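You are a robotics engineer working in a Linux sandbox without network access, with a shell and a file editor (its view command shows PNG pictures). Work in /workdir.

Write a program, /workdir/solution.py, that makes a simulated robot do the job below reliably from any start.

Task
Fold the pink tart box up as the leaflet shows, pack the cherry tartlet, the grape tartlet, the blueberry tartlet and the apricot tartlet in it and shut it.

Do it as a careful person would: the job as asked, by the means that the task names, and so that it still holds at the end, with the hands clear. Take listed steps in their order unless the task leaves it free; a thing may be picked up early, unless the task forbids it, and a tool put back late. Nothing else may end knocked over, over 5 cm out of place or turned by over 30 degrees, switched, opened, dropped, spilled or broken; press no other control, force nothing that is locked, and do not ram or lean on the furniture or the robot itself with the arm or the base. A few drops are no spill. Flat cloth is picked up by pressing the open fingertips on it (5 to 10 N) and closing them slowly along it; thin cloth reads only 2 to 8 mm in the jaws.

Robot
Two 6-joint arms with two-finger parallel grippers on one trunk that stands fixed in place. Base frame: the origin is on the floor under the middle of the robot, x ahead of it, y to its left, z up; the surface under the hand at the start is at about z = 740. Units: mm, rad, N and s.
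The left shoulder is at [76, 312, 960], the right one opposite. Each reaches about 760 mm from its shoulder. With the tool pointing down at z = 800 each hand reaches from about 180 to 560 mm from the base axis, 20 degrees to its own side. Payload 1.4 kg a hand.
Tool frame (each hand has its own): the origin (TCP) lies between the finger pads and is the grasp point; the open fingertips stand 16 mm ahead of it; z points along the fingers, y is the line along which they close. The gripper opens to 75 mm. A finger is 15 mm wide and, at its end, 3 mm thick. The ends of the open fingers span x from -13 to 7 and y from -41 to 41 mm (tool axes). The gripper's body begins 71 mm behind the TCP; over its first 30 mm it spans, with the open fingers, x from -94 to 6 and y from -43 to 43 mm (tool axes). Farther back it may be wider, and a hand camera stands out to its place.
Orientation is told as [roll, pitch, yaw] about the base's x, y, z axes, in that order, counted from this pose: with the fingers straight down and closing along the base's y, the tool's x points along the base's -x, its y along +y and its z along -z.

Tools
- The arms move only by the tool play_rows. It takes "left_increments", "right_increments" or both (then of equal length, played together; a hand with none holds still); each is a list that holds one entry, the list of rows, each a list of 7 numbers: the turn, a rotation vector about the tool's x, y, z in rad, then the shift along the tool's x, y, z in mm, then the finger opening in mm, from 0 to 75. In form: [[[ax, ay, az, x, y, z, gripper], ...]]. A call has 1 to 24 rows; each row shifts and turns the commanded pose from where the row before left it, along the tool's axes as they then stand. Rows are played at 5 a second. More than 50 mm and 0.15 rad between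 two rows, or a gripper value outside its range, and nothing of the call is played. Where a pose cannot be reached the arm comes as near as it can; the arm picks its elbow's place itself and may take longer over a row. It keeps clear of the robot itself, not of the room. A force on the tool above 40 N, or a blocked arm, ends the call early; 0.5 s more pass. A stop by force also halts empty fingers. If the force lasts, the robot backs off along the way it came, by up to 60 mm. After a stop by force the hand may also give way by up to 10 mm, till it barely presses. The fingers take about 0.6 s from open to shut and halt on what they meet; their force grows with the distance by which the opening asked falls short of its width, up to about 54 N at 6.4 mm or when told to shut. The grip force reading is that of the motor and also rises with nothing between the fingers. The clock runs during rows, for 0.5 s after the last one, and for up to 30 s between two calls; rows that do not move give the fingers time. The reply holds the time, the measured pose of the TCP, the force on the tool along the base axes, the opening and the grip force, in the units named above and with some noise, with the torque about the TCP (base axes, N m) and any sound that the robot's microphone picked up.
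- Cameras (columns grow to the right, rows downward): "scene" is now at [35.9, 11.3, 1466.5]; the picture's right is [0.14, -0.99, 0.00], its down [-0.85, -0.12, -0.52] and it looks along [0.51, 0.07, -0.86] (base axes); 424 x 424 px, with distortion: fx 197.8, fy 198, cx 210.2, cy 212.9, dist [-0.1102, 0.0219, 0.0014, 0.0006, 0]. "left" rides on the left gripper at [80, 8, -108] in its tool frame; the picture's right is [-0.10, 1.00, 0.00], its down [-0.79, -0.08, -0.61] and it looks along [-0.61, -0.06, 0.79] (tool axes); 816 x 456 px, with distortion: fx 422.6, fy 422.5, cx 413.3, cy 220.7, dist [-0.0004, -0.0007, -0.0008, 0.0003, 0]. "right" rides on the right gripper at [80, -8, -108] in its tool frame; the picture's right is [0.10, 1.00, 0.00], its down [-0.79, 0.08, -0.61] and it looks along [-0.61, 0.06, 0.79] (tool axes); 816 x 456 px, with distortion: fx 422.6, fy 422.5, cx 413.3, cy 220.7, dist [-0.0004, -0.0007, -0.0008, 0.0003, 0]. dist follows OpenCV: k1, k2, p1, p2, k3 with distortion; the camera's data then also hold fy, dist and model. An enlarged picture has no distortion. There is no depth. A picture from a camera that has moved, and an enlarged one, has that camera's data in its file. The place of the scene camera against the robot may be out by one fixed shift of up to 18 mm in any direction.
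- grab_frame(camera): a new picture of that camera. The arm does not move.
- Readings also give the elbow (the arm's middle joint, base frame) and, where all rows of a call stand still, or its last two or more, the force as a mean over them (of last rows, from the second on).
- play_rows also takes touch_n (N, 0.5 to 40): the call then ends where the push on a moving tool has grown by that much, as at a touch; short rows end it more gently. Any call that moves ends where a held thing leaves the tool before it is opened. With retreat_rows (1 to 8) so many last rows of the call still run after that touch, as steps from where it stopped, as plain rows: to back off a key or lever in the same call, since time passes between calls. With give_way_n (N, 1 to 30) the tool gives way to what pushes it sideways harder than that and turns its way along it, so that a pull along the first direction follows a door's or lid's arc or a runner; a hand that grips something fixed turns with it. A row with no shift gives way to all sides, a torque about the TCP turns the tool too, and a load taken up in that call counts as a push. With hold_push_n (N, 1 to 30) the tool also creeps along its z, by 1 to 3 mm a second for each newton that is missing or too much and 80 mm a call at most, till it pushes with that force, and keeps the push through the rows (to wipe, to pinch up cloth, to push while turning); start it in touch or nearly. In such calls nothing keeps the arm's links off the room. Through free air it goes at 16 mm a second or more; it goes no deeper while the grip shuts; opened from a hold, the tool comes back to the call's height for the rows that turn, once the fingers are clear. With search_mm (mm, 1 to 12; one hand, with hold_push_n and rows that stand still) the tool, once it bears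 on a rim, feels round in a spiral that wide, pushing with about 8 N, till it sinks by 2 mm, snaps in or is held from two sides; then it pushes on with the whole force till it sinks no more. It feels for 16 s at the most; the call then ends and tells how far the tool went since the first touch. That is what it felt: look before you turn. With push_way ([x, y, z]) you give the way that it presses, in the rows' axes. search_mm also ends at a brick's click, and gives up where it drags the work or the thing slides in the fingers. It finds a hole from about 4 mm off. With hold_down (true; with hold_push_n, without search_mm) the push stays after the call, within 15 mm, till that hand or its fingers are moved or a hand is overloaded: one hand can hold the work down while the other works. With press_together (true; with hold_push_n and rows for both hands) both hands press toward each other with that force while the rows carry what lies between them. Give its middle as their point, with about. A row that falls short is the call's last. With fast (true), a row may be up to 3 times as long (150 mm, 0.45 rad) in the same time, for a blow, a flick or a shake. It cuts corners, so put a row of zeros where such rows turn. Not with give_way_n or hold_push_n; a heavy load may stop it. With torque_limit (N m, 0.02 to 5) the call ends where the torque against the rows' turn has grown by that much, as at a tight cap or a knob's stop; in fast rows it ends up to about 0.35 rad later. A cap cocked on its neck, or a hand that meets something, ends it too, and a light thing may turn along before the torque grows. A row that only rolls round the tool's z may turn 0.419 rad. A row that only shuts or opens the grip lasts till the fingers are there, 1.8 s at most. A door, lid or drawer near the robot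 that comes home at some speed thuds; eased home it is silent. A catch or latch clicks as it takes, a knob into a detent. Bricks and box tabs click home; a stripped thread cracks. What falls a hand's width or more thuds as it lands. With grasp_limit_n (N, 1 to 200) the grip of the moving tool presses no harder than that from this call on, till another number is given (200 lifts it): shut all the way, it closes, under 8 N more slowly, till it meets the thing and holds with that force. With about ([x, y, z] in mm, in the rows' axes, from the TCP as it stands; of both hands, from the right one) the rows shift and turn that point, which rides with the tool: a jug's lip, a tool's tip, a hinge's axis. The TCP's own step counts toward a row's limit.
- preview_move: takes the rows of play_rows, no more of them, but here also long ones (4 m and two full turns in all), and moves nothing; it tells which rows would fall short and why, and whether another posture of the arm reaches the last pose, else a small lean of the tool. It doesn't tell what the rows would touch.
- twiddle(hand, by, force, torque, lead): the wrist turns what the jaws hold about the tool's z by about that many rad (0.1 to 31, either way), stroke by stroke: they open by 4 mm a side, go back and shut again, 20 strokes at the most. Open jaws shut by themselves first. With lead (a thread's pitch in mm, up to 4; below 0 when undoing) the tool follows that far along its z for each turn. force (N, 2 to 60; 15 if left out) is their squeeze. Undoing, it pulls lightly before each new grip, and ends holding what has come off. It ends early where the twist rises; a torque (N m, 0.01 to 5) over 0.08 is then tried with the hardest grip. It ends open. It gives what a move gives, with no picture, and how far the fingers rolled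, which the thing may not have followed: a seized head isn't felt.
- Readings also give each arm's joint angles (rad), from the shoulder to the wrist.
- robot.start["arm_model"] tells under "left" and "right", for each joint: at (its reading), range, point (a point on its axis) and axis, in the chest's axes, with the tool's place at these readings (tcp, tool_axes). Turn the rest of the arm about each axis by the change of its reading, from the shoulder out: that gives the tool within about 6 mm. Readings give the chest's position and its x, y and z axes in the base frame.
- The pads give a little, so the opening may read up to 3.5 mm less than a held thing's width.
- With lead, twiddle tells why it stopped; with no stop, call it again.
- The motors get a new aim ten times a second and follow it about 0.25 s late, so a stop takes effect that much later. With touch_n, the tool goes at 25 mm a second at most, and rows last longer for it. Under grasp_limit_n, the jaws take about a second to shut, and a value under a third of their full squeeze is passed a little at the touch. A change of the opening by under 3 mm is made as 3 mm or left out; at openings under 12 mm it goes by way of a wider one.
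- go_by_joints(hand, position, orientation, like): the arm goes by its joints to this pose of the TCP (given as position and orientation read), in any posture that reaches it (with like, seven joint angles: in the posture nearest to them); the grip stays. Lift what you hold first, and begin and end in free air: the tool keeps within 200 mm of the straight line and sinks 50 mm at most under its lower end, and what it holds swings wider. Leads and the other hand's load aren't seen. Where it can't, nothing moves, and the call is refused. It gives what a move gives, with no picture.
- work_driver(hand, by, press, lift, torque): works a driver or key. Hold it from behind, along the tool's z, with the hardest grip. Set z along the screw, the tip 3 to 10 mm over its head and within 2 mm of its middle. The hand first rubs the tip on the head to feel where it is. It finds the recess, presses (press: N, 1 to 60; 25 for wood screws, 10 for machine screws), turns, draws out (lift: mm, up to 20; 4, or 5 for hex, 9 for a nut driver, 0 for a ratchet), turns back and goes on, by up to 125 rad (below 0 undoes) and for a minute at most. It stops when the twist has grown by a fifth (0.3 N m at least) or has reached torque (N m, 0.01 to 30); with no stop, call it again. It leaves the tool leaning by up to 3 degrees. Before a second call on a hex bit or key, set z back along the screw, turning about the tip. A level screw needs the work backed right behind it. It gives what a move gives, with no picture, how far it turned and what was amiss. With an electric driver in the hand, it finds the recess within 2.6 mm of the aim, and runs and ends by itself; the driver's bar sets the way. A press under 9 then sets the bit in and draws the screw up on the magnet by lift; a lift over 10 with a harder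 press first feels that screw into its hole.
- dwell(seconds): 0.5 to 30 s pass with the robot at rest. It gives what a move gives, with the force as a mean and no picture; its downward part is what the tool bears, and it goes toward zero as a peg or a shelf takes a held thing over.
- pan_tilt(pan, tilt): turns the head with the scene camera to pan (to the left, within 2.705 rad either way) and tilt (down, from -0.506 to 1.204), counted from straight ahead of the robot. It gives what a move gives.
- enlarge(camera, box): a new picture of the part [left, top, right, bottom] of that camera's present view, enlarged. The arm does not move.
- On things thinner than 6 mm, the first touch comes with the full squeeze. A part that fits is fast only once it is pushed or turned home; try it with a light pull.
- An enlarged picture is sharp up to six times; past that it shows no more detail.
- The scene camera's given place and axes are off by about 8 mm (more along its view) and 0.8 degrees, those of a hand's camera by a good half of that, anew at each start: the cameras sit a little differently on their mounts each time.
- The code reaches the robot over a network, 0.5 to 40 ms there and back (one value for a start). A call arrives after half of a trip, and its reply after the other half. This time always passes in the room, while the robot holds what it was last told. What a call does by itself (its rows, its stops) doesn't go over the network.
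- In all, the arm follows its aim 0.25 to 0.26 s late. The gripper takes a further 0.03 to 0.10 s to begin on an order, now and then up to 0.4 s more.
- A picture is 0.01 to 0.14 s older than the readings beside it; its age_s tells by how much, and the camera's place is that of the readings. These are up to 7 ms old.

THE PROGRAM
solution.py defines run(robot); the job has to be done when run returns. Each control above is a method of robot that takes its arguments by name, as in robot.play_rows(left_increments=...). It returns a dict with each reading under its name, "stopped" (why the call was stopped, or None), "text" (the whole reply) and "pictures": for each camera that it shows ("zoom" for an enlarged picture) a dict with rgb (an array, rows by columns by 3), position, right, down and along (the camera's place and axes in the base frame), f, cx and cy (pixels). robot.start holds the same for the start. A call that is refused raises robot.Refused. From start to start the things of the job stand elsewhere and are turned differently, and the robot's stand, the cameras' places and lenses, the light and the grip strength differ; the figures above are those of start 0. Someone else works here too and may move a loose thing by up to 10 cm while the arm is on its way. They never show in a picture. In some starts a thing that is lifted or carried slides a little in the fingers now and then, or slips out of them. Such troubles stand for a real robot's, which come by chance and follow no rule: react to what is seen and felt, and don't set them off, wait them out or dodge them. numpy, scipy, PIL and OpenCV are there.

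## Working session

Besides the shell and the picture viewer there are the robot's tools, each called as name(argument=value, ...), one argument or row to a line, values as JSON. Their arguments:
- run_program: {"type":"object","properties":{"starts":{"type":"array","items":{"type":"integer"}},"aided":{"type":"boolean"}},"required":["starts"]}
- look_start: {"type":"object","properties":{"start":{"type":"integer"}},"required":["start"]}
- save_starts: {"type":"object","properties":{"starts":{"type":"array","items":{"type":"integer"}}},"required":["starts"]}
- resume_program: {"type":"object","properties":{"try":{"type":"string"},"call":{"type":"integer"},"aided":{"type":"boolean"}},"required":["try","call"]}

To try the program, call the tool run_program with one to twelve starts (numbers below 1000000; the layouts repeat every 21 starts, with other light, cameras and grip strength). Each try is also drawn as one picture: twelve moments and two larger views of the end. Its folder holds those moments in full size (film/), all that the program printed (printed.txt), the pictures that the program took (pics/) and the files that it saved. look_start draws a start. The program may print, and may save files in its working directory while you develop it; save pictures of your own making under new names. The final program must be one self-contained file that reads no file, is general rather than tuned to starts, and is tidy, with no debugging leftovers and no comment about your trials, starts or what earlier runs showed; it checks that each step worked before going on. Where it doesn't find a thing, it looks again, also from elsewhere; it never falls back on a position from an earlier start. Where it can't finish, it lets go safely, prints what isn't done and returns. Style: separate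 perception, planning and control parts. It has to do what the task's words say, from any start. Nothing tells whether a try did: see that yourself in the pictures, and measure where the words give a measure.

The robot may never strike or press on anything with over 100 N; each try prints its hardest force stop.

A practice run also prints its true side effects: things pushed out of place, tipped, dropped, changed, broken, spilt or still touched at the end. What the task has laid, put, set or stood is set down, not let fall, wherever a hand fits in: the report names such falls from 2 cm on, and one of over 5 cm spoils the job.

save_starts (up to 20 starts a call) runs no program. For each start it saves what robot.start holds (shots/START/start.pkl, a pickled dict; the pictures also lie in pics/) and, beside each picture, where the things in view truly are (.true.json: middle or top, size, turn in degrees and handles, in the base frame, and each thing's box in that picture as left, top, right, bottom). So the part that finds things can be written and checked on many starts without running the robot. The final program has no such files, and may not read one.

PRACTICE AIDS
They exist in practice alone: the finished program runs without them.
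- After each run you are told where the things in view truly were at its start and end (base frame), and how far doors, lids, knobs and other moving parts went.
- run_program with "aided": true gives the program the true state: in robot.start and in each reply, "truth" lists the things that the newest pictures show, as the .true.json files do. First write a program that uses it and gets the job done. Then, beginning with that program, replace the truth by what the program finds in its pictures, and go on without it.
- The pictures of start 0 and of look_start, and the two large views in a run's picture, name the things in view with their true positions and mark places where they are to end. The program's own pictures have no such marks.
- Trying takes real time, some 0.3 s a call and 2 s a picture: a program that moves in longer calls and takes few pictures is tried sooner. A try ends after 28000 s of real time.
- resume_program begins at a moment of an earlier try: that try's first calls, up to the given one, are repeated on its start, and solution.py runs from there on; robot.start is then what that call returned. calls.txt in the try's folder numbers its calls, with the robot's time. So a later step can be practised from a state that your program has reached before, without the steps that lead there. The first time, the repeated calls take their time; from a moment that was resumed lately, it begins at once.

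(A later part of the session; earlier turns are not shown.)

```bash
cd /workdir && cat src/a_geometry.py
```

```text
"""Fold the pink tart box, pack the four tartlets in it and shut it.

Units are mm, rad, N and s.  Box axes: x across the box (away from the robot), y towards its
front wall, z up from the table.  Panels are described as they lie in the flat blank.
"""
import contextlib
import re

import cv2
import numpy as np
from scipy.ndimage import map_coordinates
from scipy.spatial.transform import Rotation

# ======================================================================================
# Geometry
# ======================================================================================

TABLE = 740.0
EX, EY, EZ = np.eye(3)
HANDS = ("left", "right")
POINTING_DOWN = np.diag([-1.0, 1.0, -1.0])


class Failed(Exception):
    """A step could not be done."""


def vec(*values):
    return np.array(values, float)


def unit(v):
    v = np.asarray(v, float)
    return v / np.maximum(np.linalg.norm(v, axis=-1, keepdims=True), 1e-12)


def cross(a, b):
    return a[..., [1, 2, 0]] * b[..., [2, 0, 1]] - a[..., [2, 0, 1]] * b[..., [1, 2, 0]]


def turn(v):
    """Rotation matrix of a rotation vector."""
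    return cv2.Rodrigues(np.asarray(v, float))[0]


def turn_of(matrix):
    """Rotation vector of a rotation matrix."""
    return Rotation.from_matrix(matrix).as_rotvec()


def pose(rotation=np.eye(3), position=(0, 0, 0)):
    matrix = np.eye(4)
    matrix[:3, :3], matrix[:3, 3] = rotation, position
    return matrix


def turn_about(point, v):
    rotation = turn(v)
    return pose(rotation, point - rotation @ point)


def apply(matrix, points):
    return np.asarray(points, float) @ matrix[:3, :3].T + matrix[:3, 3]


def axes(z, x):
    """Rotation with the given z axis and its x axis as near to x as can be."""
    z = unit(z)
    x = unit(np.asarray(x, float) - z * np.dot(x, z))
    return np.stack([x, cross(z, x), z], 1)


def blend(a, b, share):
    """The pose that lies that share of the way from a to b."""
    rotation = a[:3, :3] @ turn(share * turn_of(a[:3, :3].T @ b[:3, :3]))
    return pose(rotation, a[:3, 3] + share * (b[:3, 3] - a[:3, 3]))


def hinge_twist(point, axis):
    """Motion (shift of the origin, turn) made by a unit turn about an axis through a point."""
    return np.concatenate([cross(point, axis), axis], -1)


def rigid_twists(point, frame=np.eye(3)):
    """Six twists: shifts along the frame's axes, then turns about them through the point."""
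    return np.vstack([np.hstack([frame.T, np.zeros((3, 3))]), hinge_twist(point[None], frame.T)])


# ======================================================================================
# The box
# ======================================================================================

CARD = 3.0
HALF_WIDTH, HALF_LENGTH, HEIGHT = 81.5, 86.5, 49.0


class Panel:
    """One stiff piece of the blank.  Its outline starts and ends on the crease it hangs from."""

    def __init__(self, name, parent, pivot, axis, outline, creases=()):
        self.name, self.parent = name, parent
        self.pivot, self.axis = vec(*pivot, CARD / 2), vec(*axis, 0)
        self.outline = np.array(outline, float)
        self.cuts = [(a, b) for i, (a, b) in enumerate(zip(self.outline, self.outline[1:])) if i not in creases]
        hull = cv2.convexHull(self.outline.astype(np.float32))[:, 0].astype(float)
        self.middle = hull.mean(0)
        normals = unit(np.roll(hull, -1, 0) - hull)[:, ::-1] * [1, -1]
        self.normals = normals * np.sign(((hull - self.middle) * normals).sum(1))[:, None]
        self.limits = (hull * self.normals).sum(1)

    def outside(self, points):
        """How far points of the blank's plane lie outside the panel (below 0 within it)."""
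        return (points[..., :2] @ self.normals.T - self.limits).max(-1)


def make_panels():
    def mirrored(half):
        return half + [(-x, y) for x, y in half[::-1]]

    panels = [
        Panel("base", None, (0, 0), (0, 0), mirrored([(81.5, -86.5), (81.5, 86.5)]), range(3)),
        Panel("front", "base", (0, 86.5), (1, 0), mirrored([(81.5, 86.5), (82.9, 92), (82.9, 136.8)]), [0, 2, 4]),
        Panel("rim", "front", (0, 135.5), (1, 0), mirrored([(78.3, 135.5), (78.3, 142.5)]), range(3)),
        Panel("inner", "rim", (0, 142.5), (1, 0),
              mirrored([(78.3, 142.5), (75.8, 189.8), (62, 189.8), (60.5, 192.7), (29, 192.7), (27.5, 189.8)])),
        Panel("back", "base", (0, -86.5), (-1, 0), mirrored([(81.7, -86.5), (81.7, -135.5)]), [1]),
        Panel("lid", "back", (0, -135.5), (-1, 0), mirrored([(77.7, -135.5), (77.7, -298.5)]), range(3)),
        Panel("flap", "lid", (0, -298.5), (-1, 0), mirrored([(72, -298.5), (61, -340)]))]
    for side, s in (("far", 1), ("near", -1)):
        def placed(points):
            return [(s * x, y) for x, y in points]

        panels += [
            Panel(f"{side} side", "base", (s * 81.5, 0), (0, -s),
                  placed([(81.5, 84), (130.3, 84), (130.3, -84), (81.5, -84)]), [0, 2]),
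            Panel(f"{side} front ear", f"{side} side", (0, 83.5), (1, 0),
                  placed([(84.6, 83.5), (84.6, 143.6), (118, 143.6), (128.4, 123.6), (128.4, 83.5)])),
            Panel(f"{side} back ear", f"{side} side", (0, -83.5), (-1, 0),
                  placed([(85, -83.5), (85, -139.4), (119, -139.4), (128.7, -119.5), (128.7, -83.5)])),
            Panel(f"{side} wing", "lid", (s * 77, 0), (0, -s),
                  placed([(77.7, -142), (85, -144), (93, -150.5), (101, -159), (109, -171), (118.3, -186.5),
                          (118.3, -276.3), (77.7, -291.5)]))]
    return {panel.name: panel for panel in panels}


PANELS = make_panels()
HINGES = [name for name in PANELS if name != "base"]
SLOTS = [np.array([(s * 26.3, 78), (s * 63.2, 78), (s * 63.2, 82.7), (s * 26.3, 82.7), (s * 26.3, 78)]) for s in (1, -1)]


TARTLETS = ("cherry", "grape", "blueberry", "apricot")
TART_RADIUS, TART_HEIGHT, TART_TAPER, BOARD = 26.3, 19.0, 0.35, 12.0


def lineage(name):
    """The hinges that move a panel."""
    return [] if name == "base" else lineage(PANELS[name].parent) + [name]


def fold(base, angles):
    """For each panel the pose that takes it from the flat blank to where it is."""
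    poses = {"base": base}
    for name in HINGES:
        panel = PANELS[name]
        poses[name] = poses[panel.parent] @ turn_about(panel.pivot, panel.axis * angles.get(name, 0.0))
    return poses


# ======================================================================================
# The arms
# ======================================================================================

TIP = vec(3, 0, 15)


class Chain:
    """Kinematics of one arm.  Poses are those of the TCP."""

    USED = [0, 1, 3, 4, 5, 6]

    def __init__(self, start, hand):
        model = start["arm_model"][hand]
        chest = vec(*start["chest position"])
        self.zero = vec(*model["at"])[self.USED]
        self.low, self.high = np.array(model["range"])[self.USED].T
        self.points = np.array(model["point"])[self.USED] + chest
        self.axes = unit(np.array(model["axis"])[self.USED])
        self.tool = pose(axes(model["tool_axes"][2], model["tool_axes"][0]), model["tcp"] + chest)

    def links(self, q):
        """The tool's pose, and a point and the direction of each joint's axis."""
        moved, points, directions = np.eye(4), np.empty((6, 3)), np.empty((6, 3))
        for j in range(6):
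            points[j], directions[j] = apply(moved, self.points[j]), moved[:3, :3] @ self.axes[j]
            moved = moved @ turn_about(self.points[j], self.axes[j] * (q[j] - self.zero[j]))
        return moved @ self.tool, points, directions

    def forward(self, q):
        return self.links(q)[0]

    def solve(self, goal, q):
        """Joint angles near q for a pose, and what is left of the miss (about mm)."""
        q = np.array(q, float)
        for _ in range(40):
            tool, points, directions = self.links(q)
            miss = np.r_[(goal[:3, 3] - tool[:3, 3]) / 200, turn_of(goal[:3, :3] @ tool[:3, :3].T)]
            if np.abs(miss).max() < 5e-5:
                break
            jacobian = np.vstack([cross(directions, tool[:3, 3] - points).T / 200, directions.T])
            step = np.linalg.solve(jacobian.T @ jacobian + 1e-4 * np.eye(6), jacobian.T @ miss)
            q = q + step * min(1.0, 0.4 / np.abs(step).max())
        return q, 200 * np.linalg.norm(miss)

    def guess(self, goal):
        """A posture from which solve finds the usual, elbow-up solution."""
        dx, dy = goal[:2, 3] - self.points[0, :2]
        return vec(np.arctan2(dy, dx) * self.axes[0, 2], 0.8, 1.3, 0.6, 1.57, 0.0)

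    def margin(self, q):
        """How far the nearest joint is from its end."""
        return min((q - self.low).min(), (self.high - q).min())

    def torques(self, q, force, point=TIP, moment=(0, 0, 0)):
        """Joint torques (N m) that make a point of the tool push with a force, and twist with a moment."""
        tool, points, directions = self.links(q)
        return cross(directions, apply(tool, point) - points) @ force / 1000 + directions @ moment
```

```bash
cd /workdir && cat src/b_perception.py | cut -c1-175
```

```text
# ======================================================================================
# Perception
# ======================================================================================

class Camera:
    """A picture with its lens.  The pose's axes are right, down and along."""

    def __init__(self, picture):
        self.rgb = np.asarray(picture["rgb"])
        self.focal = vec(picture["f"], picture.get("fy") or picture["f"])
        self.centre = vec(picture["cx"], picture["cy"])
        dist = picture.get("dist")
        self.dist = np.zeros(5) if dist is None else vec(*dist)
        self.given = pose(axes(picture["along"], picture["right"]), picture["position"])
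        self.pose = self.given

    def project(self, points):
        local = (points - self.pose[:3, 3]) @ self.pose[:3, :3]
        depth = np.maximum(local[..., 2], 1.0)
        x, y = local[..., 0] / depth, local[..., 1] / depth
        k1, k2, p1, p2, k3 = self.dist
        r2 = np.minimum(x * x + y * y, 4.0)
        gain = 1 + r2 * (k1 + r2 * (k2 + r2 * k3))
        bent = np.stack([x * gain + 2 * p1 * x * y + p2 * (r2 + 2 * x * x),
                         y * gain + p1 * (r2 + 2 * y * y) + 2 * p2 * x * y], -1)
        return bent * self.focal + self.centre

    def slopes(self, points):
        """Pixels per mm of each point's motion along x, y and z."""
        at = self.project(points)
        return np.stack([self.project(points + 0.1 * axis) - at for axis in np.eye(3)], -1) / 0.1

    def shows(self, pixels, border=3):
        height, width = self.rgb.shape[:2]
        return ((pixels > border) & (pixels < vec(width, height) - 1 - border)).all(-1)


def sample(image, pixels, order=1):
    return map_coordinates(image, [pixels[..., 1], pixels[..., 0]], order=order, mode="nearest")


def image_normals(slopes, tangents, outward):
    along = unit(np.einsum("nij,nj->ni", slopes, tangents))
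    normals = along[:, ::-1] * [1, -1]
    return normals * np.sign((normals * np.einsum("nij,nj->ni", slopes, outward)).sum(1))[:, None]


def find_drops(image, pixels, normals, reach, blocked=None):
    """Along each normal, within its reach: where the image falls most steeply, and by how much."""
    steps = np.arange(-np.ceil(reach.max()) - 1.5, np.ceil(reach.max()) + 1.6, 0.5)
    lines = pixels[:, None] + normals[:, None] * steps[:, None]
    beside = 1.5 * normals[:, None, ::-1] * [1, -1]
    profile = (sample(image, lines - beside) + sample(image, lines) + sample(image, lines + beside)) / 3
    drops, steps = profile[:, :-4] - profile[:, 4:], steps[2:-2]
    if blocked is not None:
        drops = drops * (1 - sample(blocked, lines[:, 2:-2], 0))
    favour = np.clip(1 - 0.5 * (steps / (reach[:, None] + 0.5)) ** 2, 0, 1) * (np.abs(steps) <= reach[:, None])
    best = np.clip((drops * favour).argmax(1), 1, len(steps) - 2)
    before, peak, after = (drops[np.arange(len(best)), best + k] for k in (-1, 0, 1))
    shift = np.clip(0.5 * (before - after) / np.minimum(before - 2 * peak + after, -1e-6), -1, 1)
    return steps[best] + 0.5 * shift, np.where(peak >= np.maximum(before, after), peak, 0.0)


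def points_along(a, b, spacing, inset=1.5):
    length = np.linalg.norm(b - a)
    count = int((length - 2 * inset) / spacing + 0.6)
    shares = (inset + (np.arange(count) + 0.5) / max(count, 1) * (length - 2 * inset)) / length
    return a + shares[:, None] * (b - a)


def make_edge_points():
    """Points on the blank's cut edges and creases: place, direction, outward normal, panel, edge, kind."""
    rows = []

    def add(name, a, b, outward, crease):
        for point in points_along(a, b, 5.0):
            rows.append((*point, CARD / 2, *unit(b - a), 0, *outward, 0, list(PANELS).index(name), add.edge, crease))
        add.edge += 1

    add.edge = 0
    for panel in PANELS.values():
        for a, b in panel.cuts:
            normal = unit(b - a)[::-1] * [1, -1]
            add(panel.name, a, b, normal * np.sign(normal @ (a - panel.middle)), 0)
        if panel.parent:
            a, b = (vec(*p, 0) - panel.pivot for p in panel.outline[[0, -1]])
            a, b = (panel.pivot[:2] + panel.axis[:2] * (p @ panel.axis) for p in (a, b))
            normal = panel.axis[1::-1] * [1, -1]
            add(panel.name, a, b, normal * np.sign(normal @ (a - panel.middle)), 1)
    for slot in SLOTS:
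        for a, b in zip(slot, slot[1:]):
            add("base", a, b, unit(slot[:4].mean(0) - (a + b) / 2), 0)
    rows = np.array(rows)
    return rows[:, :3], rows[:, 3:6], rows[:, 6:9], rows[:, 9].astype(int), rows[:, 10].astype(int), rows[:, 11] > 0


EDGE_AT, EDGE_ALONG, EDGE_OUT, EDGE_PANEL, EDGE_ID, EDGE_IS_CREASE = make_edge_points()
MOVED_BY = np.array([[hinge in lineage(name) for hinge in HINGES] for name in PANELS])
PARENT_OF = np.array([list(PANELS).index(panel.parent or "base") for panel in PANELS.values()])


def moved_by(creases):
    """Which panels these creases move."""
    return MOVED_BY[:, [HINGES.index(crease) for crease in creases]].any(1)


def panels_hit(poses, eye, points):
    """For each panel and sight line: how far behind the point the line meets the panel (nan: not at all)."""
    behind = np.full((len(PANELS), len(points)), np.nan)
    for i, (name, panel) in enumerate(PANELS.items()):
        rotation, origin = poses[name][:3, :3], poses[name][:3, 3]
        start, ends = (eye - origin) @ rotation, (points - origin) @ rotation
        ways = unit(ends - start)
        travel = (CARD / 2 - start[2]) / np.where(np.abs(ways[:, 2]) < 1e-6, 1e-6, ways[:, 2])
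        hit = (panel.outside(start + ways * travel[:, None]) < 0) & (travel > 0)
        behind[i, hit] = (travel - np.linalg.norm(ends - start, axis=1))[hit]
    return behind


def visible_edges(poses, eye):
    """The box's edge points that an eye sees with card on their inner side and something else outside."""
    placed = np.array(list(poses.values()))
    rotations = placed[EDGE_PANEL, :3, :3]
    points = np.einsum("nij,nj->ni", rotations, EDGE_AT) + placed[EDGE_PANEL, :3, 3]
    along, outward = (np.einsum("nij,nj->ni", rotations, v) for v in (EDGE_ALONG, EDGE_OUT))
    view = unit(eye - points)
    facing = (rotations[:, :, 2] * view).sum(1)
    cut_shows = ((outward * view).sum(1) > 0.15) & ~EDGE_IS_CREASE
    across = unit(cross(along, view))
    across *= np.sign((across * outward).sum(1))[:, None]
    parent_inward = np.einsum("nij,nj->ni", placed[PARENT_OF[EDGE_PANEL], :3, :3], EDGE_OUT)
    on_skyline = (parent_inward * across).sum(1) < 0.05
    points = points + CARD / 2 * np.where(EDGE_IS_CREASE[:, None], across, np.sign(facing)[:, None] * rotations[:, :, 2])
    own = np.arange(len(PANELS))[:, None] == EDGE_PANEL
    before = np.where(own, np.nan, panels_hit(poses, eye, points - 1.5 * across))
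    beyond = np.where(own, np.nan, panels_hit(poses, eye, points + 2.0 * across))
    hidden = (before < -2.5).any(0) | (beyond < -2.5).any(0)
    against_card = (beyond > -2.5).any(0)
    usable = (np.abs(facing) > 0.2) & ~hidden & (cut_shows | ~against_card) & (on_skyline | ~EDGE_IS_CREASE)
    return np.flatnonzero(usable), points[usable], along[usable], across[usable]


def finger_edges(opening):
    """Points, directions and outward normals of the fingers' outline as their own camera sees it."""
    pieces = [((6.5, 2.36, 13.3), (6.5, 6.37, -9.3), 8, EY), ((6.5, 6.97, -12.3), (6.5, 23.56, -52), 10, EY),
              ((6.5, 0.9, 14.26), (6.5, 2.1, 14.26), 3, EZ)]
    if opening > 50:
        pieces += [((-8.68, 0, 12.26), (-19.25, 0, 0.1), 5, -EY), ((-20.25, 0, -1.9), (-42.23, 0, -35), 8, -EY)]
    rows = [np.r_[(point + EY * opening / 2) * side, np.subtract(b, a) * side, outward * side]
            for side in (vec(1, 1, 1), vec(1, -1, 1)) for a, b, count, outward in pieces
            for point in np.linspace(a, b, count)]
    return np.split(np.array(rows), 3, axis=1)


def card_brightness(rgb):
    """An image in which the pink card is brighter than the table, its own cut edges and the robot."""
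    rgb = rgb.astype(np.float32)
    return cv2.GaussianBlur(rgb[..., 2] - 0.45 * rgb[..., 1], (0, 0), 0.8)


def robot_shapes(tool, joints, opening):
    """Convex pieces that enclose one arm, as (corners, padding)."""
    def block(xs, ys, zs):
        return apply(tool, [(x, y, z) for x in xs for y in ys for z in zs])

    shapes = [(block((-94, 6), (-48, 48), (-101, -60)), 3), (apply(tool, [(-44, 0, -95), (-44, 0, -175)]), 35),
              (apply(tool, [(-20, 0, -125), (80, 0, -120)]), 14), (apply(tool, [(80, 0, -110)]), 24),
              (joints[4:6], 50), (joints[3:5], 55), (joints[2:4], 50), (joints[1:3], 55)]
    for s in (1, -1):
        finger = [(7, 0, 15), (-8, 0, 15), (7, 3, 15), (-8, 3, 15), (7, 0, -62), (7, 27, -62), (-70, 0, -62), (-70, 27, -62)]
        shapes.append((apply(tool, (finger + EY * opening / 2) * [1, s, 1]), 2))
    return shapes


def paint_shapes(camera, shapes):
    mask = np.zeros(camera.rgb.shape[:2], np.uint8)
    for corners, padding in shapes:
        cloud = (corners[:, None] + padding * np.vstack([np.eye(3), -np.eye(3), unit(np.indices((2, 2, 2)).reshape(3, -1).T - 0.5)])).reshape(-1, 3)
        depth = (cloud - camera.pose[:3, 3]) @ camera.pose[:3, 2]
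        if (depth > 15).sum() >= 3:
            pixels = np.clip(camera.project(cloud[depth > 15]), -8000, 8000).astype(np.int32)
            cv2.fillConvexPoly(mask, cv2.convexHull(pixels), 1)
    return mask


def top_pixels(camera, corner, size, scale, height=TABLE):
    """Where a level grid lies in the picture: its rows run along x from the corner, its columns along y."""
    grid = np.indices((size[0] // scale, size[1] // scale)).transpose(1, 2, 0) * scale + corner
    return camera.project(np.dstack([grid, np.full(grid.shape[:2], height)])).astype(np.float32)


def top_view(camera, pixels):
    return cv2.remap(camera.rgb, pixels[..., 0], pixels[..., 1], cv2.INTER_LINEAR).astype(np.float32)


def find_blank(camera):
    """Place and turn of the flat blank on the table, and how well a pink patch there has its shape (up to 1)."""
    corner, scale, half = vec(-250, -1000), 4, 95
    view = top_view(camera, top_pixels(camera, corner, (1300, 2000), scale))
    pinkness = np.log(view + 8) @ np.float32([1, -2, 1])
    masks = [(pinkness > level).astype(np.float32) for level in (0.0, 0.07, 0.15)]
    found = []
    for yaw in np.radians(np.arange(-180, 180, 4)):
        shape = np.zeros((2 * half + 1, 2 * half + 1), np.float32)
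        for panel in PANELS.values():
            cv2.fillPoly(shape, [np.round(panel.outline @ turn(EZ * yaw)[:2, :2].T / scale + half).astype(np.int32)[:, ::-1]], 1)
        ring = cv2.dilate(shape, np.ones((13, 13))) - shape
        for mask in masks:
            _, score, _, (column, row) = cv2.minMaxLoc(cv2.matchTemplate(mask, shape / shape.sum() - ring / ring.sum(), cv2.TM_CCORR))
            found.append((score, *(corner + scale * (vec(row, column) + half)), yaw))
    score, *place = max(found)
    return place, score


FILLINGS = vec((0.82, 0.18, 1.0), (0.02, 0.78, 0.48), (0.18, 0.0, 1.0), (0.28, 0.93, 0.1))
FILLING_SPREADS = vec((0.17, 0.1, 0.3), (0.08, 0.12, 0.15), (0.1, 0.13, 0.3), (0.1, 0.17, 0.06))


def find_tartlets(camera, blocked, middle, span):
    """For each kind of tartlet that shows within a span of a place: where the middle of its rim is.

    A tartlet is a ring of crust; its kind is told by the redness, yellowness and roughness of what fills it.
    """
    scale, height, corner = 2, TABLE + BOARD + TART_HEIGHT - 4, middle[:2] - span
    pixels = top_pixels(camera, corner, (2 * span, 2 * span), scale, height)
    red, green, blue = np.log(top_view(camera, pixels) + 12).transpose(2, 0, 1)
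    shown = (camera.shows(pixels) & (sample(blocked, pixels, 0) == 0)).astype(np.float32)
    x, y = scale * (np.indices((37, 37)) - 18)
    radius, sector = np.hypot(x, y), np.floor(np.arctan2(y, x) / (np.pi / 4)) % 8

    def mean(image, where):
        return cv2.filter2D(image, -1, (where / where.sum()).astype(np.float32))

    crust = np.clip(red - blue, 0, 1.1)
    rims = np.array([mean(crust, (sector == k) & (abs(radius - 23.5) < 2.5)) for k in range(8)])
    around = np.array([mean(np.maximum(crust, 0.8 * (1 - shown)), (sector == k) & (abs(radius - 33) < 2.5)) for k in range(8)])
    roundness = np.sort(rims - around, 0)[3:6].mean(0) - np.maximum(0.7 - np.sort(rims, 0)[1], 0) - (mean(shown, radius < 24) < 0.8)
    roughness = np.abs(green - cv2.GaussianBlur(green, (0, 0), 2))
    filling = np.dstack([mean(image, radius < 15) for image in (red - green, green - blue, 2 * roughness)])
    scores = np.array([np.minimum(roundness, 0.2 + 0.3 * roundness) - 0.04 * np.linalg.norm((filling - usual) / spread, axis=2)
                       for usual, spread in zip(FILLINGS, FILLING_SPREADS)])
    found, grid = {}, corner + scale * np.indices(roundness.shape).transpose(1, 2, 0)
    while scores.max() > 0.06:
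        kind, row, column = np.unravel_index(scores.argmax(), scores.shape)
        place, share = fit_tartlet(camera, blocked, vec(*grid[row, column], height), vec(10, 10, 6))
        if share > 0.45:
            found[TARTLETS[kind]], scores[kind] = place, -1
        scores[:, np.linalg.norm(grid - grid[row, column], axis=2) < (45 if share > 0.45 else 12)] = -1
    return found


def fit_tartlet(camera, blocked, guess, doubt):
    """The middle of a tartlet's rim from its outline, and the share of that outline that fits."""
    rgb = camera.rgb.astype(np.float32)
    image = cv2.GaussianBlur(100 * np.log((rgb[..., 0] + 40) / (rgb[..., 2] + 40)), (0, 0), 1.0)
    angles = np.linspace(0, 2 * np.pi, 90, endpoint=False)
    outward = np.c_[np.cos(angles), np.sin(angles), 0 * angles]
    place, share = np.array(guess, float), 0.0
    for reach in (12, 9, 6, 4, 3, 3):
        points = place + TART_RADIUS * outward
        pixels = camera.project(points)
        wall_shows = (unit(camera.pose[:3, 3] - points) * (outward - TART_TAPER * EZ)).sum(1) > 0
        seen = camera.shows(pixels) & (sample(blocked, pixels, 0) == 0) & ~wall_shows
        if seen.sum() < 15:
            return place, 0.0
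        slopes = camera.slopes(points[seen])
        normals = image_normals(slopes, cross(EZ, outward[seen]), outward[seen])
        pull = np.einsum("ni,nij->nj", normals, slopes)
        size = np.linalg.norm(pull, axis=1)
        miss, drop = find_drops(image, pixels[seen], normals, reach * np.linalg.norm(pull[:, :2], axis=1), blocked)
        pull, miss, step = pull / size[:, None], miss / size, np.zeros(3)
        for _ in range(4):
            weights = (drop > 6) * 0.5 / (1 + ((miss - pull @ step) / max(2, reach / 2)) ** 2) ** 2
            step = np.linalg.solve(np.diag(doubt ** -2.0) + pull.T @ (pull * weights[:, None]),
                                   pull.T @ (weights * miss) - (place - guess) / doubt ** 2)
        place, share = place + step, ((drop > 6) & (np.abs(miss - pull @ step) < 1.6)).mean()
    return place, share


WOBBLE = vec(0.0015, 0.0015, 0.002, 0.003, 0.003, 0.003)
WOBBLE_REACH = 0.8


class Tracker:
    """Kalman filter over the arms' and cameras' errors and the box's place and crease angles."""

    def __init__(self, chains):
        self.chains = chains
        spreads = {"head": [12] * 3 + [0.012] * 3, "box": [20, 20, 0.1, 0.0005, 0.0005, 0.05], "creases": [0.002] * len(HINGES)}
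        for hand in HANDS:
            spreads.update({(hand, "joints"): [0.03] * 6, (hand, "wobble"): WOBBLE,
                            (hand, "base"): [8, 8, 5, 0.015, 0.015, 0.002], (hand, "mount"): [4] * 3 + [0.007] * 3})
        ends = np.cumsum([len(spread) for spread in spreads.values()])
        self.part = {key: np.arange(end - len(spread), end) for (key, spread), end in zip(spreads.items(), ends)}
        self.cov = np.diag(np.concatenate(list(spreads.values())) ** 2)
        self.x = np.zeros(len(self.cov))
        self.x[self.part["box"][2]] = TABLE
        self.seen_at = {hand: np.zeros(6) for hand in HANDS}

    def get(self, *key):
        return self.x[self.part[key if len(key) > 1 else key[0]]]

    # ---- what is believed ----

    def box(self):
        values = self.get("box")
        return pose(turn(EZ * values[5]) @ turn([*values[3:5], 0]), values[:3])

    def angles(self):
        return dict(zip(HINGES, self.get("creases")))

    def panels(self):
        return fold(self.box(), self.angles())

    def arm_errors(self, hand, q):
        """The arm's true base pose, and what to add to its joint readings near posture q."""
        base = self.get(hand, "base")
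        lasting = np.exp(-np.linalg.norm(q - self.seen_at[hand]) / WOBBLE_REACH)
        return (pose(position=base[:3]) @ turn_about(self.chains[hand].points[0], base[3:]),
                self.get(hand, "joints") + lasting * self.get(hand, "wobble"))

    def links(self, hand, q):
        base, offsets = self.arm_errors(hand, q)
        tool, points, directions = self.chains[hand].links(q + offsets)
        return base @ tool, apply(base, points), directions @ base[:3, :3].T

    def solve(self, hand, goal, near):
        """Joint readings at which the tool truly stands at a pose, and the miss."""
        base, offsets = self.arm_errors(hand, near)
        q, miss = self.chains[hand].solve(np.linalg.inv(base) @ goal, near + offsets)
        return q - self.arm_errors(hand, q - offsets)[1], miss

    def mount(self, hand):
        s = 1 if hand == "left" else -1
        error = self.get(hand, "mount")
        return pose(turn(error[3:]) @ axes((-0.609, -0.06 * s, 0.791), (-0.097 * s, 0.995, 0)), vec(80, 8 * s, -108) + error[:3])

    def place(self, camera, source, q=None):
        """Set a camera's pose to the believed one; return the filter's entries that move it, and their twists."""
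        if source == "head":
            error = self.get("head")
            camera.pose = pose(position=error[:3]) @ turn_about(camera.given[:3, 3], error[3:]) @ camera.given
            return self.part["head"], rigid_twists(camera.pose[:3, 3])
        tool, points, directions = self.links(source, q)
        camera.pose = tool @ self.mount(source)
        joints = hinge_twist(points, directions)
        return (np.concatenate([self.part[source, key] for key in ("joints", "wobble", "base", "mount")]),
                np.vstack([joints, joints, rigid_twists(points[0]), rigid_twists(camera.pose[:3, 3], tool[:3, :3])]))

    # ---- what has been done ----

    def reset(self, index, value, spread):
        self.x[index] = value
        self.cov[index, :] = self.cov[:, index] = 0
        self.cov[index, index] = np.square(spread)

    def expect(self, crease, angle, spread):
        self.reset(self.part["creases"][HINGES.index(crease)], angle, spread)

    def box_may_move(self, shift, twist, by=(0, 0, 0)):
        index = self.part["box"][[0, 1, 5]]
        self.x[index] += by
        self.cov[index, index] += np.square([shift, shift, twist])

    def arm_moved(self, hand, q):
        lasting = np.exp(-np.linalg.norm(q - self.seen_at[hand]) / WOBBLE_REACH) * 0.9
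        index = self.part[hand, "wobble"]
        self.x[index] *= lasting
        self.cov[index, :] *= lasting
        self.cov[:, index] *= lasting
        self.cov[index, index] += (1 - lasting ** 2) * WOBBLE ** 2
        self.seen_at[hand] = q.copy()

    # ---- what is seen ----

    def update(self, measure, reaches):
        """Iterated, robust update.  measure(reach, cov) gives rows of (jacobian, miss, spread, weight)."""
        prior, information = self.x.copy(), np.linalg.inv(self.cov)
        total = information
        for reach in reaches:
            jacobian, miss, spread, weight = measure(reach)
            step = np.zeros_like(prior)
            for scale in (max(1.0, reach / 2), max(1.0, reach / 4), max(1.0, reach / 8)):
                left = (miss - jacobian @ step) / spread
                weights = weight / (spread * scale) ** 2 / (1 + (left / (1.5 * scale)) ** 2) ** 2
                total = information + jacobian.T @ (jacobian * weights[:, None])
                step = np.linalg.solve(total, jacobian.T @ (weights * miss) - information @ (self.x - prior))
            self.x = self.x + step
        self.cov = np.linalg.inv(total)
        self.cov = (self.cov + self.cov.T) / 2
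        return np.abs(miss - jacobian @ step) < 2.5 * spread

    def see_fingers(self, camera, hand, opening):
        """Find how the hand's camera sits from the outline of its own fingers."""
        darkness = -cv2.GaussianBlur(camera.rgb.astype(np.float32).mean(2), (0, 0), 0.7)
        points, along, outward = finger_edges(opening)

        def measure(reach):
            camera.pose = self.mount(hand)
            slopes = camera.slopes(points)
            normals = image_normals(slopes, along, outward)
            miss, drop = find_drops(darkness, camera.project(points), normals, np.full(len(points), reach))
            pull = np.einsum("ni,nij->nj", normals, slopes)
            jacobian = np.zeros((len(points), len(self.x)))
            jacobian[:, self.part[hand, "mount"]] = -np.hstack([pull, cross(points, pull)]) @ rigid_twists(camera.pose[:3, 3]).T
            return jacobian, miss, np.full(len(points), 0.5), 0.5 * (drop > 15)

        return self.update(measure, (35, 25, 15, 8, 4, 2, 2)).mean()

    def edges_in_view(self, camera, poses, blocked, panels):
        """Of the chosen panels' edge points that the camera sees: index, place, pixel, normal, slopes and depth."""
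        index, points, along, outward = visible_edges(poses, camera.pose[:3, 3])
        pixels = camera.project(points)
        depth = (points - camera.pose[:3, 3]) @ camera.pose[:3, 2]
        keep = panels[EDGE_PANEL[index]] & camera.shows(pixels) & (depth > 30) & (sample(blocked, pixels, 0) == 0)
        slopes = camera.slopes(points[keep])
        return index[keep], points[keep], pixels[keep], image_normals(slopes, along[keep], outward[keep]), slopes, depth[keep]

    def choose(self, camera, blocked, candidates):
        """Of several settings of some creases, the one whose edges the picture bears out best, and how well."""
        image, scores = card_brightness(camera.rgb), []
        for candidate in candidates:
            poses = fold(self.box(), {**self.angles(), **candidate})
            index, _, pixels, normals, _, depth = self.edges_in_view(camera, poses, blocked, moved_by(candidate))
            drop = find_drops(image, pixels, normals, 0.8 + 0.7 * camera.focal[0] / depth, blocked)[1] if len(index) else depth
            scores.append((np.minimum(drop / 14, 1) - 0.4).sum())
        self.last_scores = np.array(scores)
        best = np.convolve(scores, [0.25, 0.5, 0.25], "same").argmax()
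        return candidates[best], scores[best]

    def see_box(self, camera, source, q, blocked, ignore=()):
        """Fit the box's edges in a picture.  Returns the share and number of the edge points in view that fit."""
        image = card_brightness(camera.rgb)
        doubt = self.cov.copy()
        last = {}

        def measure(reach):
            entries, twists = self.place(camera, source, q)
            poses = self.panels()
            index, points, pixels, normals, slopes, depth = self.edges_in_view(camera, poses, blocked, ~moved_by(ignore))
            jacobian = np.zeros((len(index), len(self.x)))
            if len(index) == 0:
                last.update(index=index, found=np.zeros(0, bool), pixels=pixels, normals=pixels, miss=depth)
                return jacobian, depth, depth, depth
            pull = np.einsum("ni,nij->nj", normals, slopes)
            lines = np.hstack([pull, cross(points, pull)])
            creases = np.array([hinge_twist(apply(poses[name], PANELS[name].pivot), poses[name][:3, :3] @ PANELS[name].axis)
                                for name in HINGES])
            jacobian[:, entries] = -lines @ twists.T
            jacobian[:, self.part["box"]] = lines @ rigid_twists(poses["base"][:3, 3]).T
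            jacobian[:, self.part["creases"]] = lines @ creases.T * MOVED_BY[EDGE_PANEL[index]]
            spread = np.hypot(0.4, np.where(EDGE_IS_CREASE[index], 0.6, 0.25) * camera.focal[0] / depth)
            unsure = np.sqrt(np.einsum("ni,ij,nj->n", jacobian, doubt, jacobian))
            miss, drop = find_drops(image, pixels, normals, np.minimum(3 * unsure + 3 * spread, reach + spread), blocked)
            found = drop > 6
            crowd = np.bincount(EDGE_ID[index], found)[EDGE_ID[index]]
            last.update(index=index, found=found, pixels=pixels, normals=normals, miss=miss)
            return jacobian, miss, spread, found / (1 + crowd / 4)

        fits = self.update(measure, (70, 45, 30, 20, 12, 7, 4, 2, 2)) & last["found"]
        self.place(camera, source, q)
        self.last_fit = dict(last, fits=fits)
        return fits.sum() / max(len(fits), 1), fits.sum()


class Eyes:
    """Takes the pictures and keeps the tracker up to date with them."""

    def __init__(self, robot, arms, tracker):
        self.robot, self.arms, self.tracker = robot, arms, tracker
        self.wide = None

    def turn_head(self, point):
        self.robot.pan_tilt(pan=float(np.arctan2(point[1], point[0])), tilt=1.05)

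    def wide_view(self):
        self.wide = Camera(self.robot.grab_frame(camera="scene")["pictures"]["scene"])
        self.tracker.place(self.wide, "head")
        return self.wide

    def see_blank(self):
        """Find the flat blank anew.  Returns whether it was found."""
        place, score = find_blank(self.wide_view())
        if score < 0.45:
            return False
        self.tracker.reset(self.tracker.part["box"][[0, 1, 5]], place, [15, 15, 0.05])
        self.look_from_head((0, -70, 0), 300)
        return self.look_from_head((0, 20, 0))[0] > 0.5

    def zoom(self, point, radius):
        """The head's enlarged view of what lies within a radius of a point."""
        half = max(36, radius * self.wide.focal[0] / ((point - self.wide.pose[:3, 3]) @ self.wide.pose[:3, 2]))
        middle = np.clip(self.wide.project(point), half, len(self.wide.rgb) - 1 - half)
        box = [int(v) for v in (*(middle - half), *(middle + half))]
        camera = Camera(self.robot.enlarge(camera="scene", box=box)["pictures"]["zoom"])
        self.tracker.place(camera, "head")
        return camera

    def hand_view(self, hand):
        camera = Camera(self.robot.grab_frame(camera=hand)["pictures"][hand])
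        self.tracker.arm_moved(hand, self.arms[hand].q)
        self.tracker.place(camera, hand, self.arms[hand].q)
        return camera

    def robot_mask(self, camera, source):
        shapes = []
        for hand, arm in self.arms.items():
            own = robot_shapes(*self.tracker.links(hand, arm.q)[:2], arm.opening)
            shapes += own if hand != source else own[:1] + own[-2:]
        return paint_shapes(camera, shapes)

    def fit(self, camera, source, candidates=()):
        """Update the box from a picture.  Candidates are possible settings of creases whose angles are open."""
        tracker, q = self.tracker, None if source == "head" else self.arms[source].q
        blocked = self.robot_mask(camera, source)
        if candidates:
            doubt = tracker.cov.copy()
            tracker.see_box(camera, source, q, blocked, ignore=candidates[0])
            tracker.cov = doubt
            for crease, angle in tracker.choose(camera, blocked, candidates)[0].items():
                tracker.expect(crease, angle, 0.04)
        return tracker.see_box(camera, source, q, blocked)

    def look(self, hand, candidates=()):
        return self.fit(self.hand_view(hand), hand, candidates)

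    def look_from_head(self, point=(0, 0, 0), radius=190, candidates=()):
        return self.fit(self.zoom(apply(self.tracker.box(), point), radius), "head", candidates)

    def see_tartlets(self, middle, span, with_box=False):
        camera = self.hand_view("left")
        if with_box:
            self.fit(camera, "left")
        return find_tartlets(camera, self.robot_mask(camera, "left"), middle, span)

    def check_mount(self, hand):
        camera = self.hand_view(hand)
        self.tracker.see_fingers(camera, hand, self.arms[hand].opening)
        self.tracker.place(camera, hand, self.arms[hand].q)
        return self.fit(camera, hand)
```

```bash
cd /workdir && awk '/def clamp_box/,/def press_lid|def tuck_flap/' runs/055_start12/solution.py | head -70; cat dev/marg.py; cat dev/brief.py
```

```text
    def clamp_box(self):
        """Take the near side wall between the left hand's jaws and press the box onto the table by it."""
        motion, tool = self.motion, astride(self.tracker.box(), "near side", np.pi / 2, 35, 32, 0.9, 1)
        motion.travel("left", self.shifted(tool, vec(0, 20, 45)), 30)
        motion.move("left", Step(tool, speed=60))
        motion.settle("left", tool, 2)
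        motion.squeeze("left", 0, 25, 6)
        motion.move("left", Step(tool, push=-7 * EZ, rows=3))

    def unclamp_box(self):
        motion, tool = self.motion, self.motion.tool("left")
        motion.move("left", Step(tool, rows=3))
        motion.squeeze("left", 24)
        motion.move("left", Step(self.shifted(tool, vec(0, 25, 30))), Step(self.shifted(tool, vec(0, 130, 80))))

    def shut_lid(self):
        motion = self.motion
        self.clamp_box()
        steps = plan_shut(self.tracker.box(), self.tracker.angles())
        behind = self.shifted(steps[0].tool, vec(0, -35, 0))
        motion.travel("right", behind, 0, 190)
        for k, step in enumerate(steps):
            if not motion.follow("right", [step], 10):
                break
            if k == 13:
                self.unclamp_box()
        last = step.tool
        for force in (6, 12):
            motion.move("right", Step(last, push=-force * EZ, rows=4))
        motion.call("dwell", seconds=5)
        for way in ((0, 0, 3), (0, -3, 10), (0, -20, 30), (0, -60, 60), (0, -120, 90)):
            motion.move("right", Step(self.shifted(last, vec(*way)), rows=3))
        for _ in range(3):
            motion.call("dwell", seconds=5)
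            self.eyes.look("right")
            print(self.R.tr(True))


# ---- development only ----
import pickle, time, os, builtins, sys, traceback
def print(*a):
    with open('out.txt','a') as f: builtins.print(*a,file=f)
TN={'near side':'right side','far side':'left side','near front ear':'right front ear','far front ear':'left front ear','near back ear':'right back ear','far back ear':'left back ear','front':'front wall','rim':'wall top','inner':'inner wall','back':'back wall','lid':'lid','flap':'lid flap','near wing':'right lid wing','far wing':'left lid wing'}
AID=True
def ab(n): return ''.join(w[0] for w in n.split()).upper() if ' ' in n else n
class Log:
    def __init__(s,robot):
        s.r=robot; s.log=[]; s.start=robot.start; s.Refused=robot.Refused; s.truth={}; s.clock=0; s.n=0; s.take(robot.start); s.said={}; s.verbose=False; s.last={}
    def take(s,r):
        s.now={t['name']:t for t in r.get('truth') or []}; s.truth.update(s.now); s.clock=r.get('clock',s.clock); s.last=r
    def __getattr__(s,n):
        f=getattr(s.r,n)
        def g(**k):
            r=f(**k); s.take(r); s.n+=1
            s.log.append((n,k,{a:b for a,b in r.items() if a not in('pictures','text')}))
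            for w in r.get('text','').split('\n'):
                if len(w)<300 and re.search('sound|heard|click|thud|microphone',w): print('   SOUND',s.n,w,[a for a in r if re.search('sound|hear|click|micro',a)])
            return r
        return g
    def ang(s,k):
        t=s.truth.get('pink tart box '+TN[k]); return t['now'] if t else np.nan
    def tr(s,full=False):
        """what changed in the truth"""
        b=s.now.get('pink tart box'); o=''
        if b:
            t=f"({b['centre'][0]:.0f},{b['centre'][1]:.0f},{b['centre'][2]-740:.0f})y{(b['yaw']%360)-180:.0f}"+(f"t{b['tilt']}" if b['tilt'] else '')
            if full or t!=s.said.get('box'): o=t+' '
            s.said['box']=t
        for k,v in TN.items():
            t=s.now.get('pink tart box '+v)
"""joint margins of plans: exec after import"""
import sys,runpy,pickle,numpy as np
sys.path.insert(0,'/workdir/dev'); import dry
G=runpy.run_path('/workdir/solution.py'); globals().update(G); del print
np.set_printoptions(precision=2,suppress=True,linewidth=200)
F=dry.Fake(3,G); J=Job(F); M=J.motion; T=J.tracker
def setbox(x,y,yaw=0): T.x[T.part['box'][[0,1,5]]]=[x,y,np.radians(yaw)]
def margin(hand,steps):
    """least joint margin (with the push), the joint, least x of the hand's parts"""
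    ch=M.arms[hand].chain; q=None; worst=(9,0); lx=999
    for s in steps:
        q0,miss=T.solve(hand,s.tool,ch.guess(s.tool) if q is None else q)
        if q is None: q0,miss=T.solve(hand,s.tool,(q0+np.pi)%(2*np.pi)-np.pi)
        q=q0
        if miss>1: return 'far'
        c=q+ch.torques(q,s.push[:3],TIP,s.push[3:])/STIFFNESS
        m=np.minimum(np.minimum(q,c)-ch.low,ch.high-np.maximum(q,c)); worst=min(worst,(round(m.min(),2),int(m.argmin())))
        lx=min(lx,min(p[:,0].min()-r for p,r in robot_shapes(ch.forward(c),ch.links(c)[1],s.opening or 0)[:4]))
    return f'{worst[0]:.2f}j{worst[1]}x{lx:.0f}'
BOXES=[(398,-190,0),(385,-200,5),(410,-200,-5),(410,-180,5),(385,-180,-5)]
def over(hand,plan,label=''):
    o=[]
    for b in BOXES: setbox(*b); o.append(margin(hand,plan()))
    print(label,*o)
from scipy.spatial import ConvexHull
def cloud_of(hand,tool,opening):
    ch=M.arms[hand].chain; q=M.posture(hand,tool)
    if q is None: return None
    out=[]
    for c,pad in robot_shapes(tool,ch.links(q)[1],opening):
        w=np.random.RandomState(0).dirichlet(np.full(len(c),0.15),150); out.append((np.vstack([c,w@c]),pad))
    return out
def apart(lsteps,rsteps):
    """least distance between the arms"""
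    from scipy.spatial.distance import cdist
    best=(999,)
    for a in lsteps:
        A=cloud_of('left',a.tool,a.opening or 0)
        for b in rsteps:
            B=cloud_of('right',b.tool,b.opening or 0)
            if A is None or B is None: return 'far'
            best=min(best,min((round(cdist(p,r).min()-u-v),i,j) for i,(p,u) in enumerate(A) for j,(r,v) in enumerate(B)))
    return best
def hand_cloud(opening):
    P=[]
    for z in np.arange(-62,15.1,2.):
        b=np.interp(z,(-62,-35,0,12.3,15),(-60,-42.2,-19.3,-8.7,-7)); t=np.interp(z,(-62,-10,15),(27,6.4,2.2))
        P+=[(x,s*(opening/2+y),z) for s in (1,-1) for x in np.linspace(b,6.5,int((6.5-b)/3)+2) for y in (0,t)]
    P+=[(x,y,z) for x in np.arange(-94,6.1,4) for y in np.linspace(-43,43,22) for z in (-71,-86,-101) if z==-71 or x in(-94,6) or abs(y)==43]
    return np.array(P)
def clear(tool,opening,angles,skip=('base',)):
    """least distance from the hand to each panel, smallest first"""
    poses=fold(T.box(),angles); W=apply(tool,hand_cloud(opening)); out=[]
    for n in PANELS:
        if n in skip: continue
        L=apply(np.linalg.inv(poses[n]),W); do=PANELS[n].outside(L); dz=np.abs(L[:,2]-1.5)-1.5
        out.append((round(float(np.where((do>0)&(dz>0),np.hypot(do,dz),np.maximum(do,dz)).min()),1),n))
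    return min(out)
TRAY=dict.fromkeys(HINGES,1.571); TRAY.update(back=0.,lid=0.,flap=1.75)
"""one line per stroke: python3 dev/brief.py RUN"""
import sys,re,glob
for d in sorted(glob.glob(f'/workdir/runs/{sys.argv[1]}*')):
    print('#####',d.split('/')[-1]); line=''
    for l in open(d+'/out.txt'):
        l=l.rstrip()
        if l.startswith('#'):
            w=l.split(); g=re.findall(r' g(\d+/\d+)',l); line+=f" {w[1]}[{g[-1] if g else ''}]"+l.split('|')[1].rstrip()
        elif l.startswith('  look'):
            w=l.split(); sus=float(w[2])<0.6
            if 'score' in l or sus or '=' in l: line+=f" -> {w[0][4:]} "+' '.join(w[5:] if not sus else w[2:]).replace('score','s'); print(line); line=''
        else:
            if line: print(line); line=''
            print(l[:170])
```

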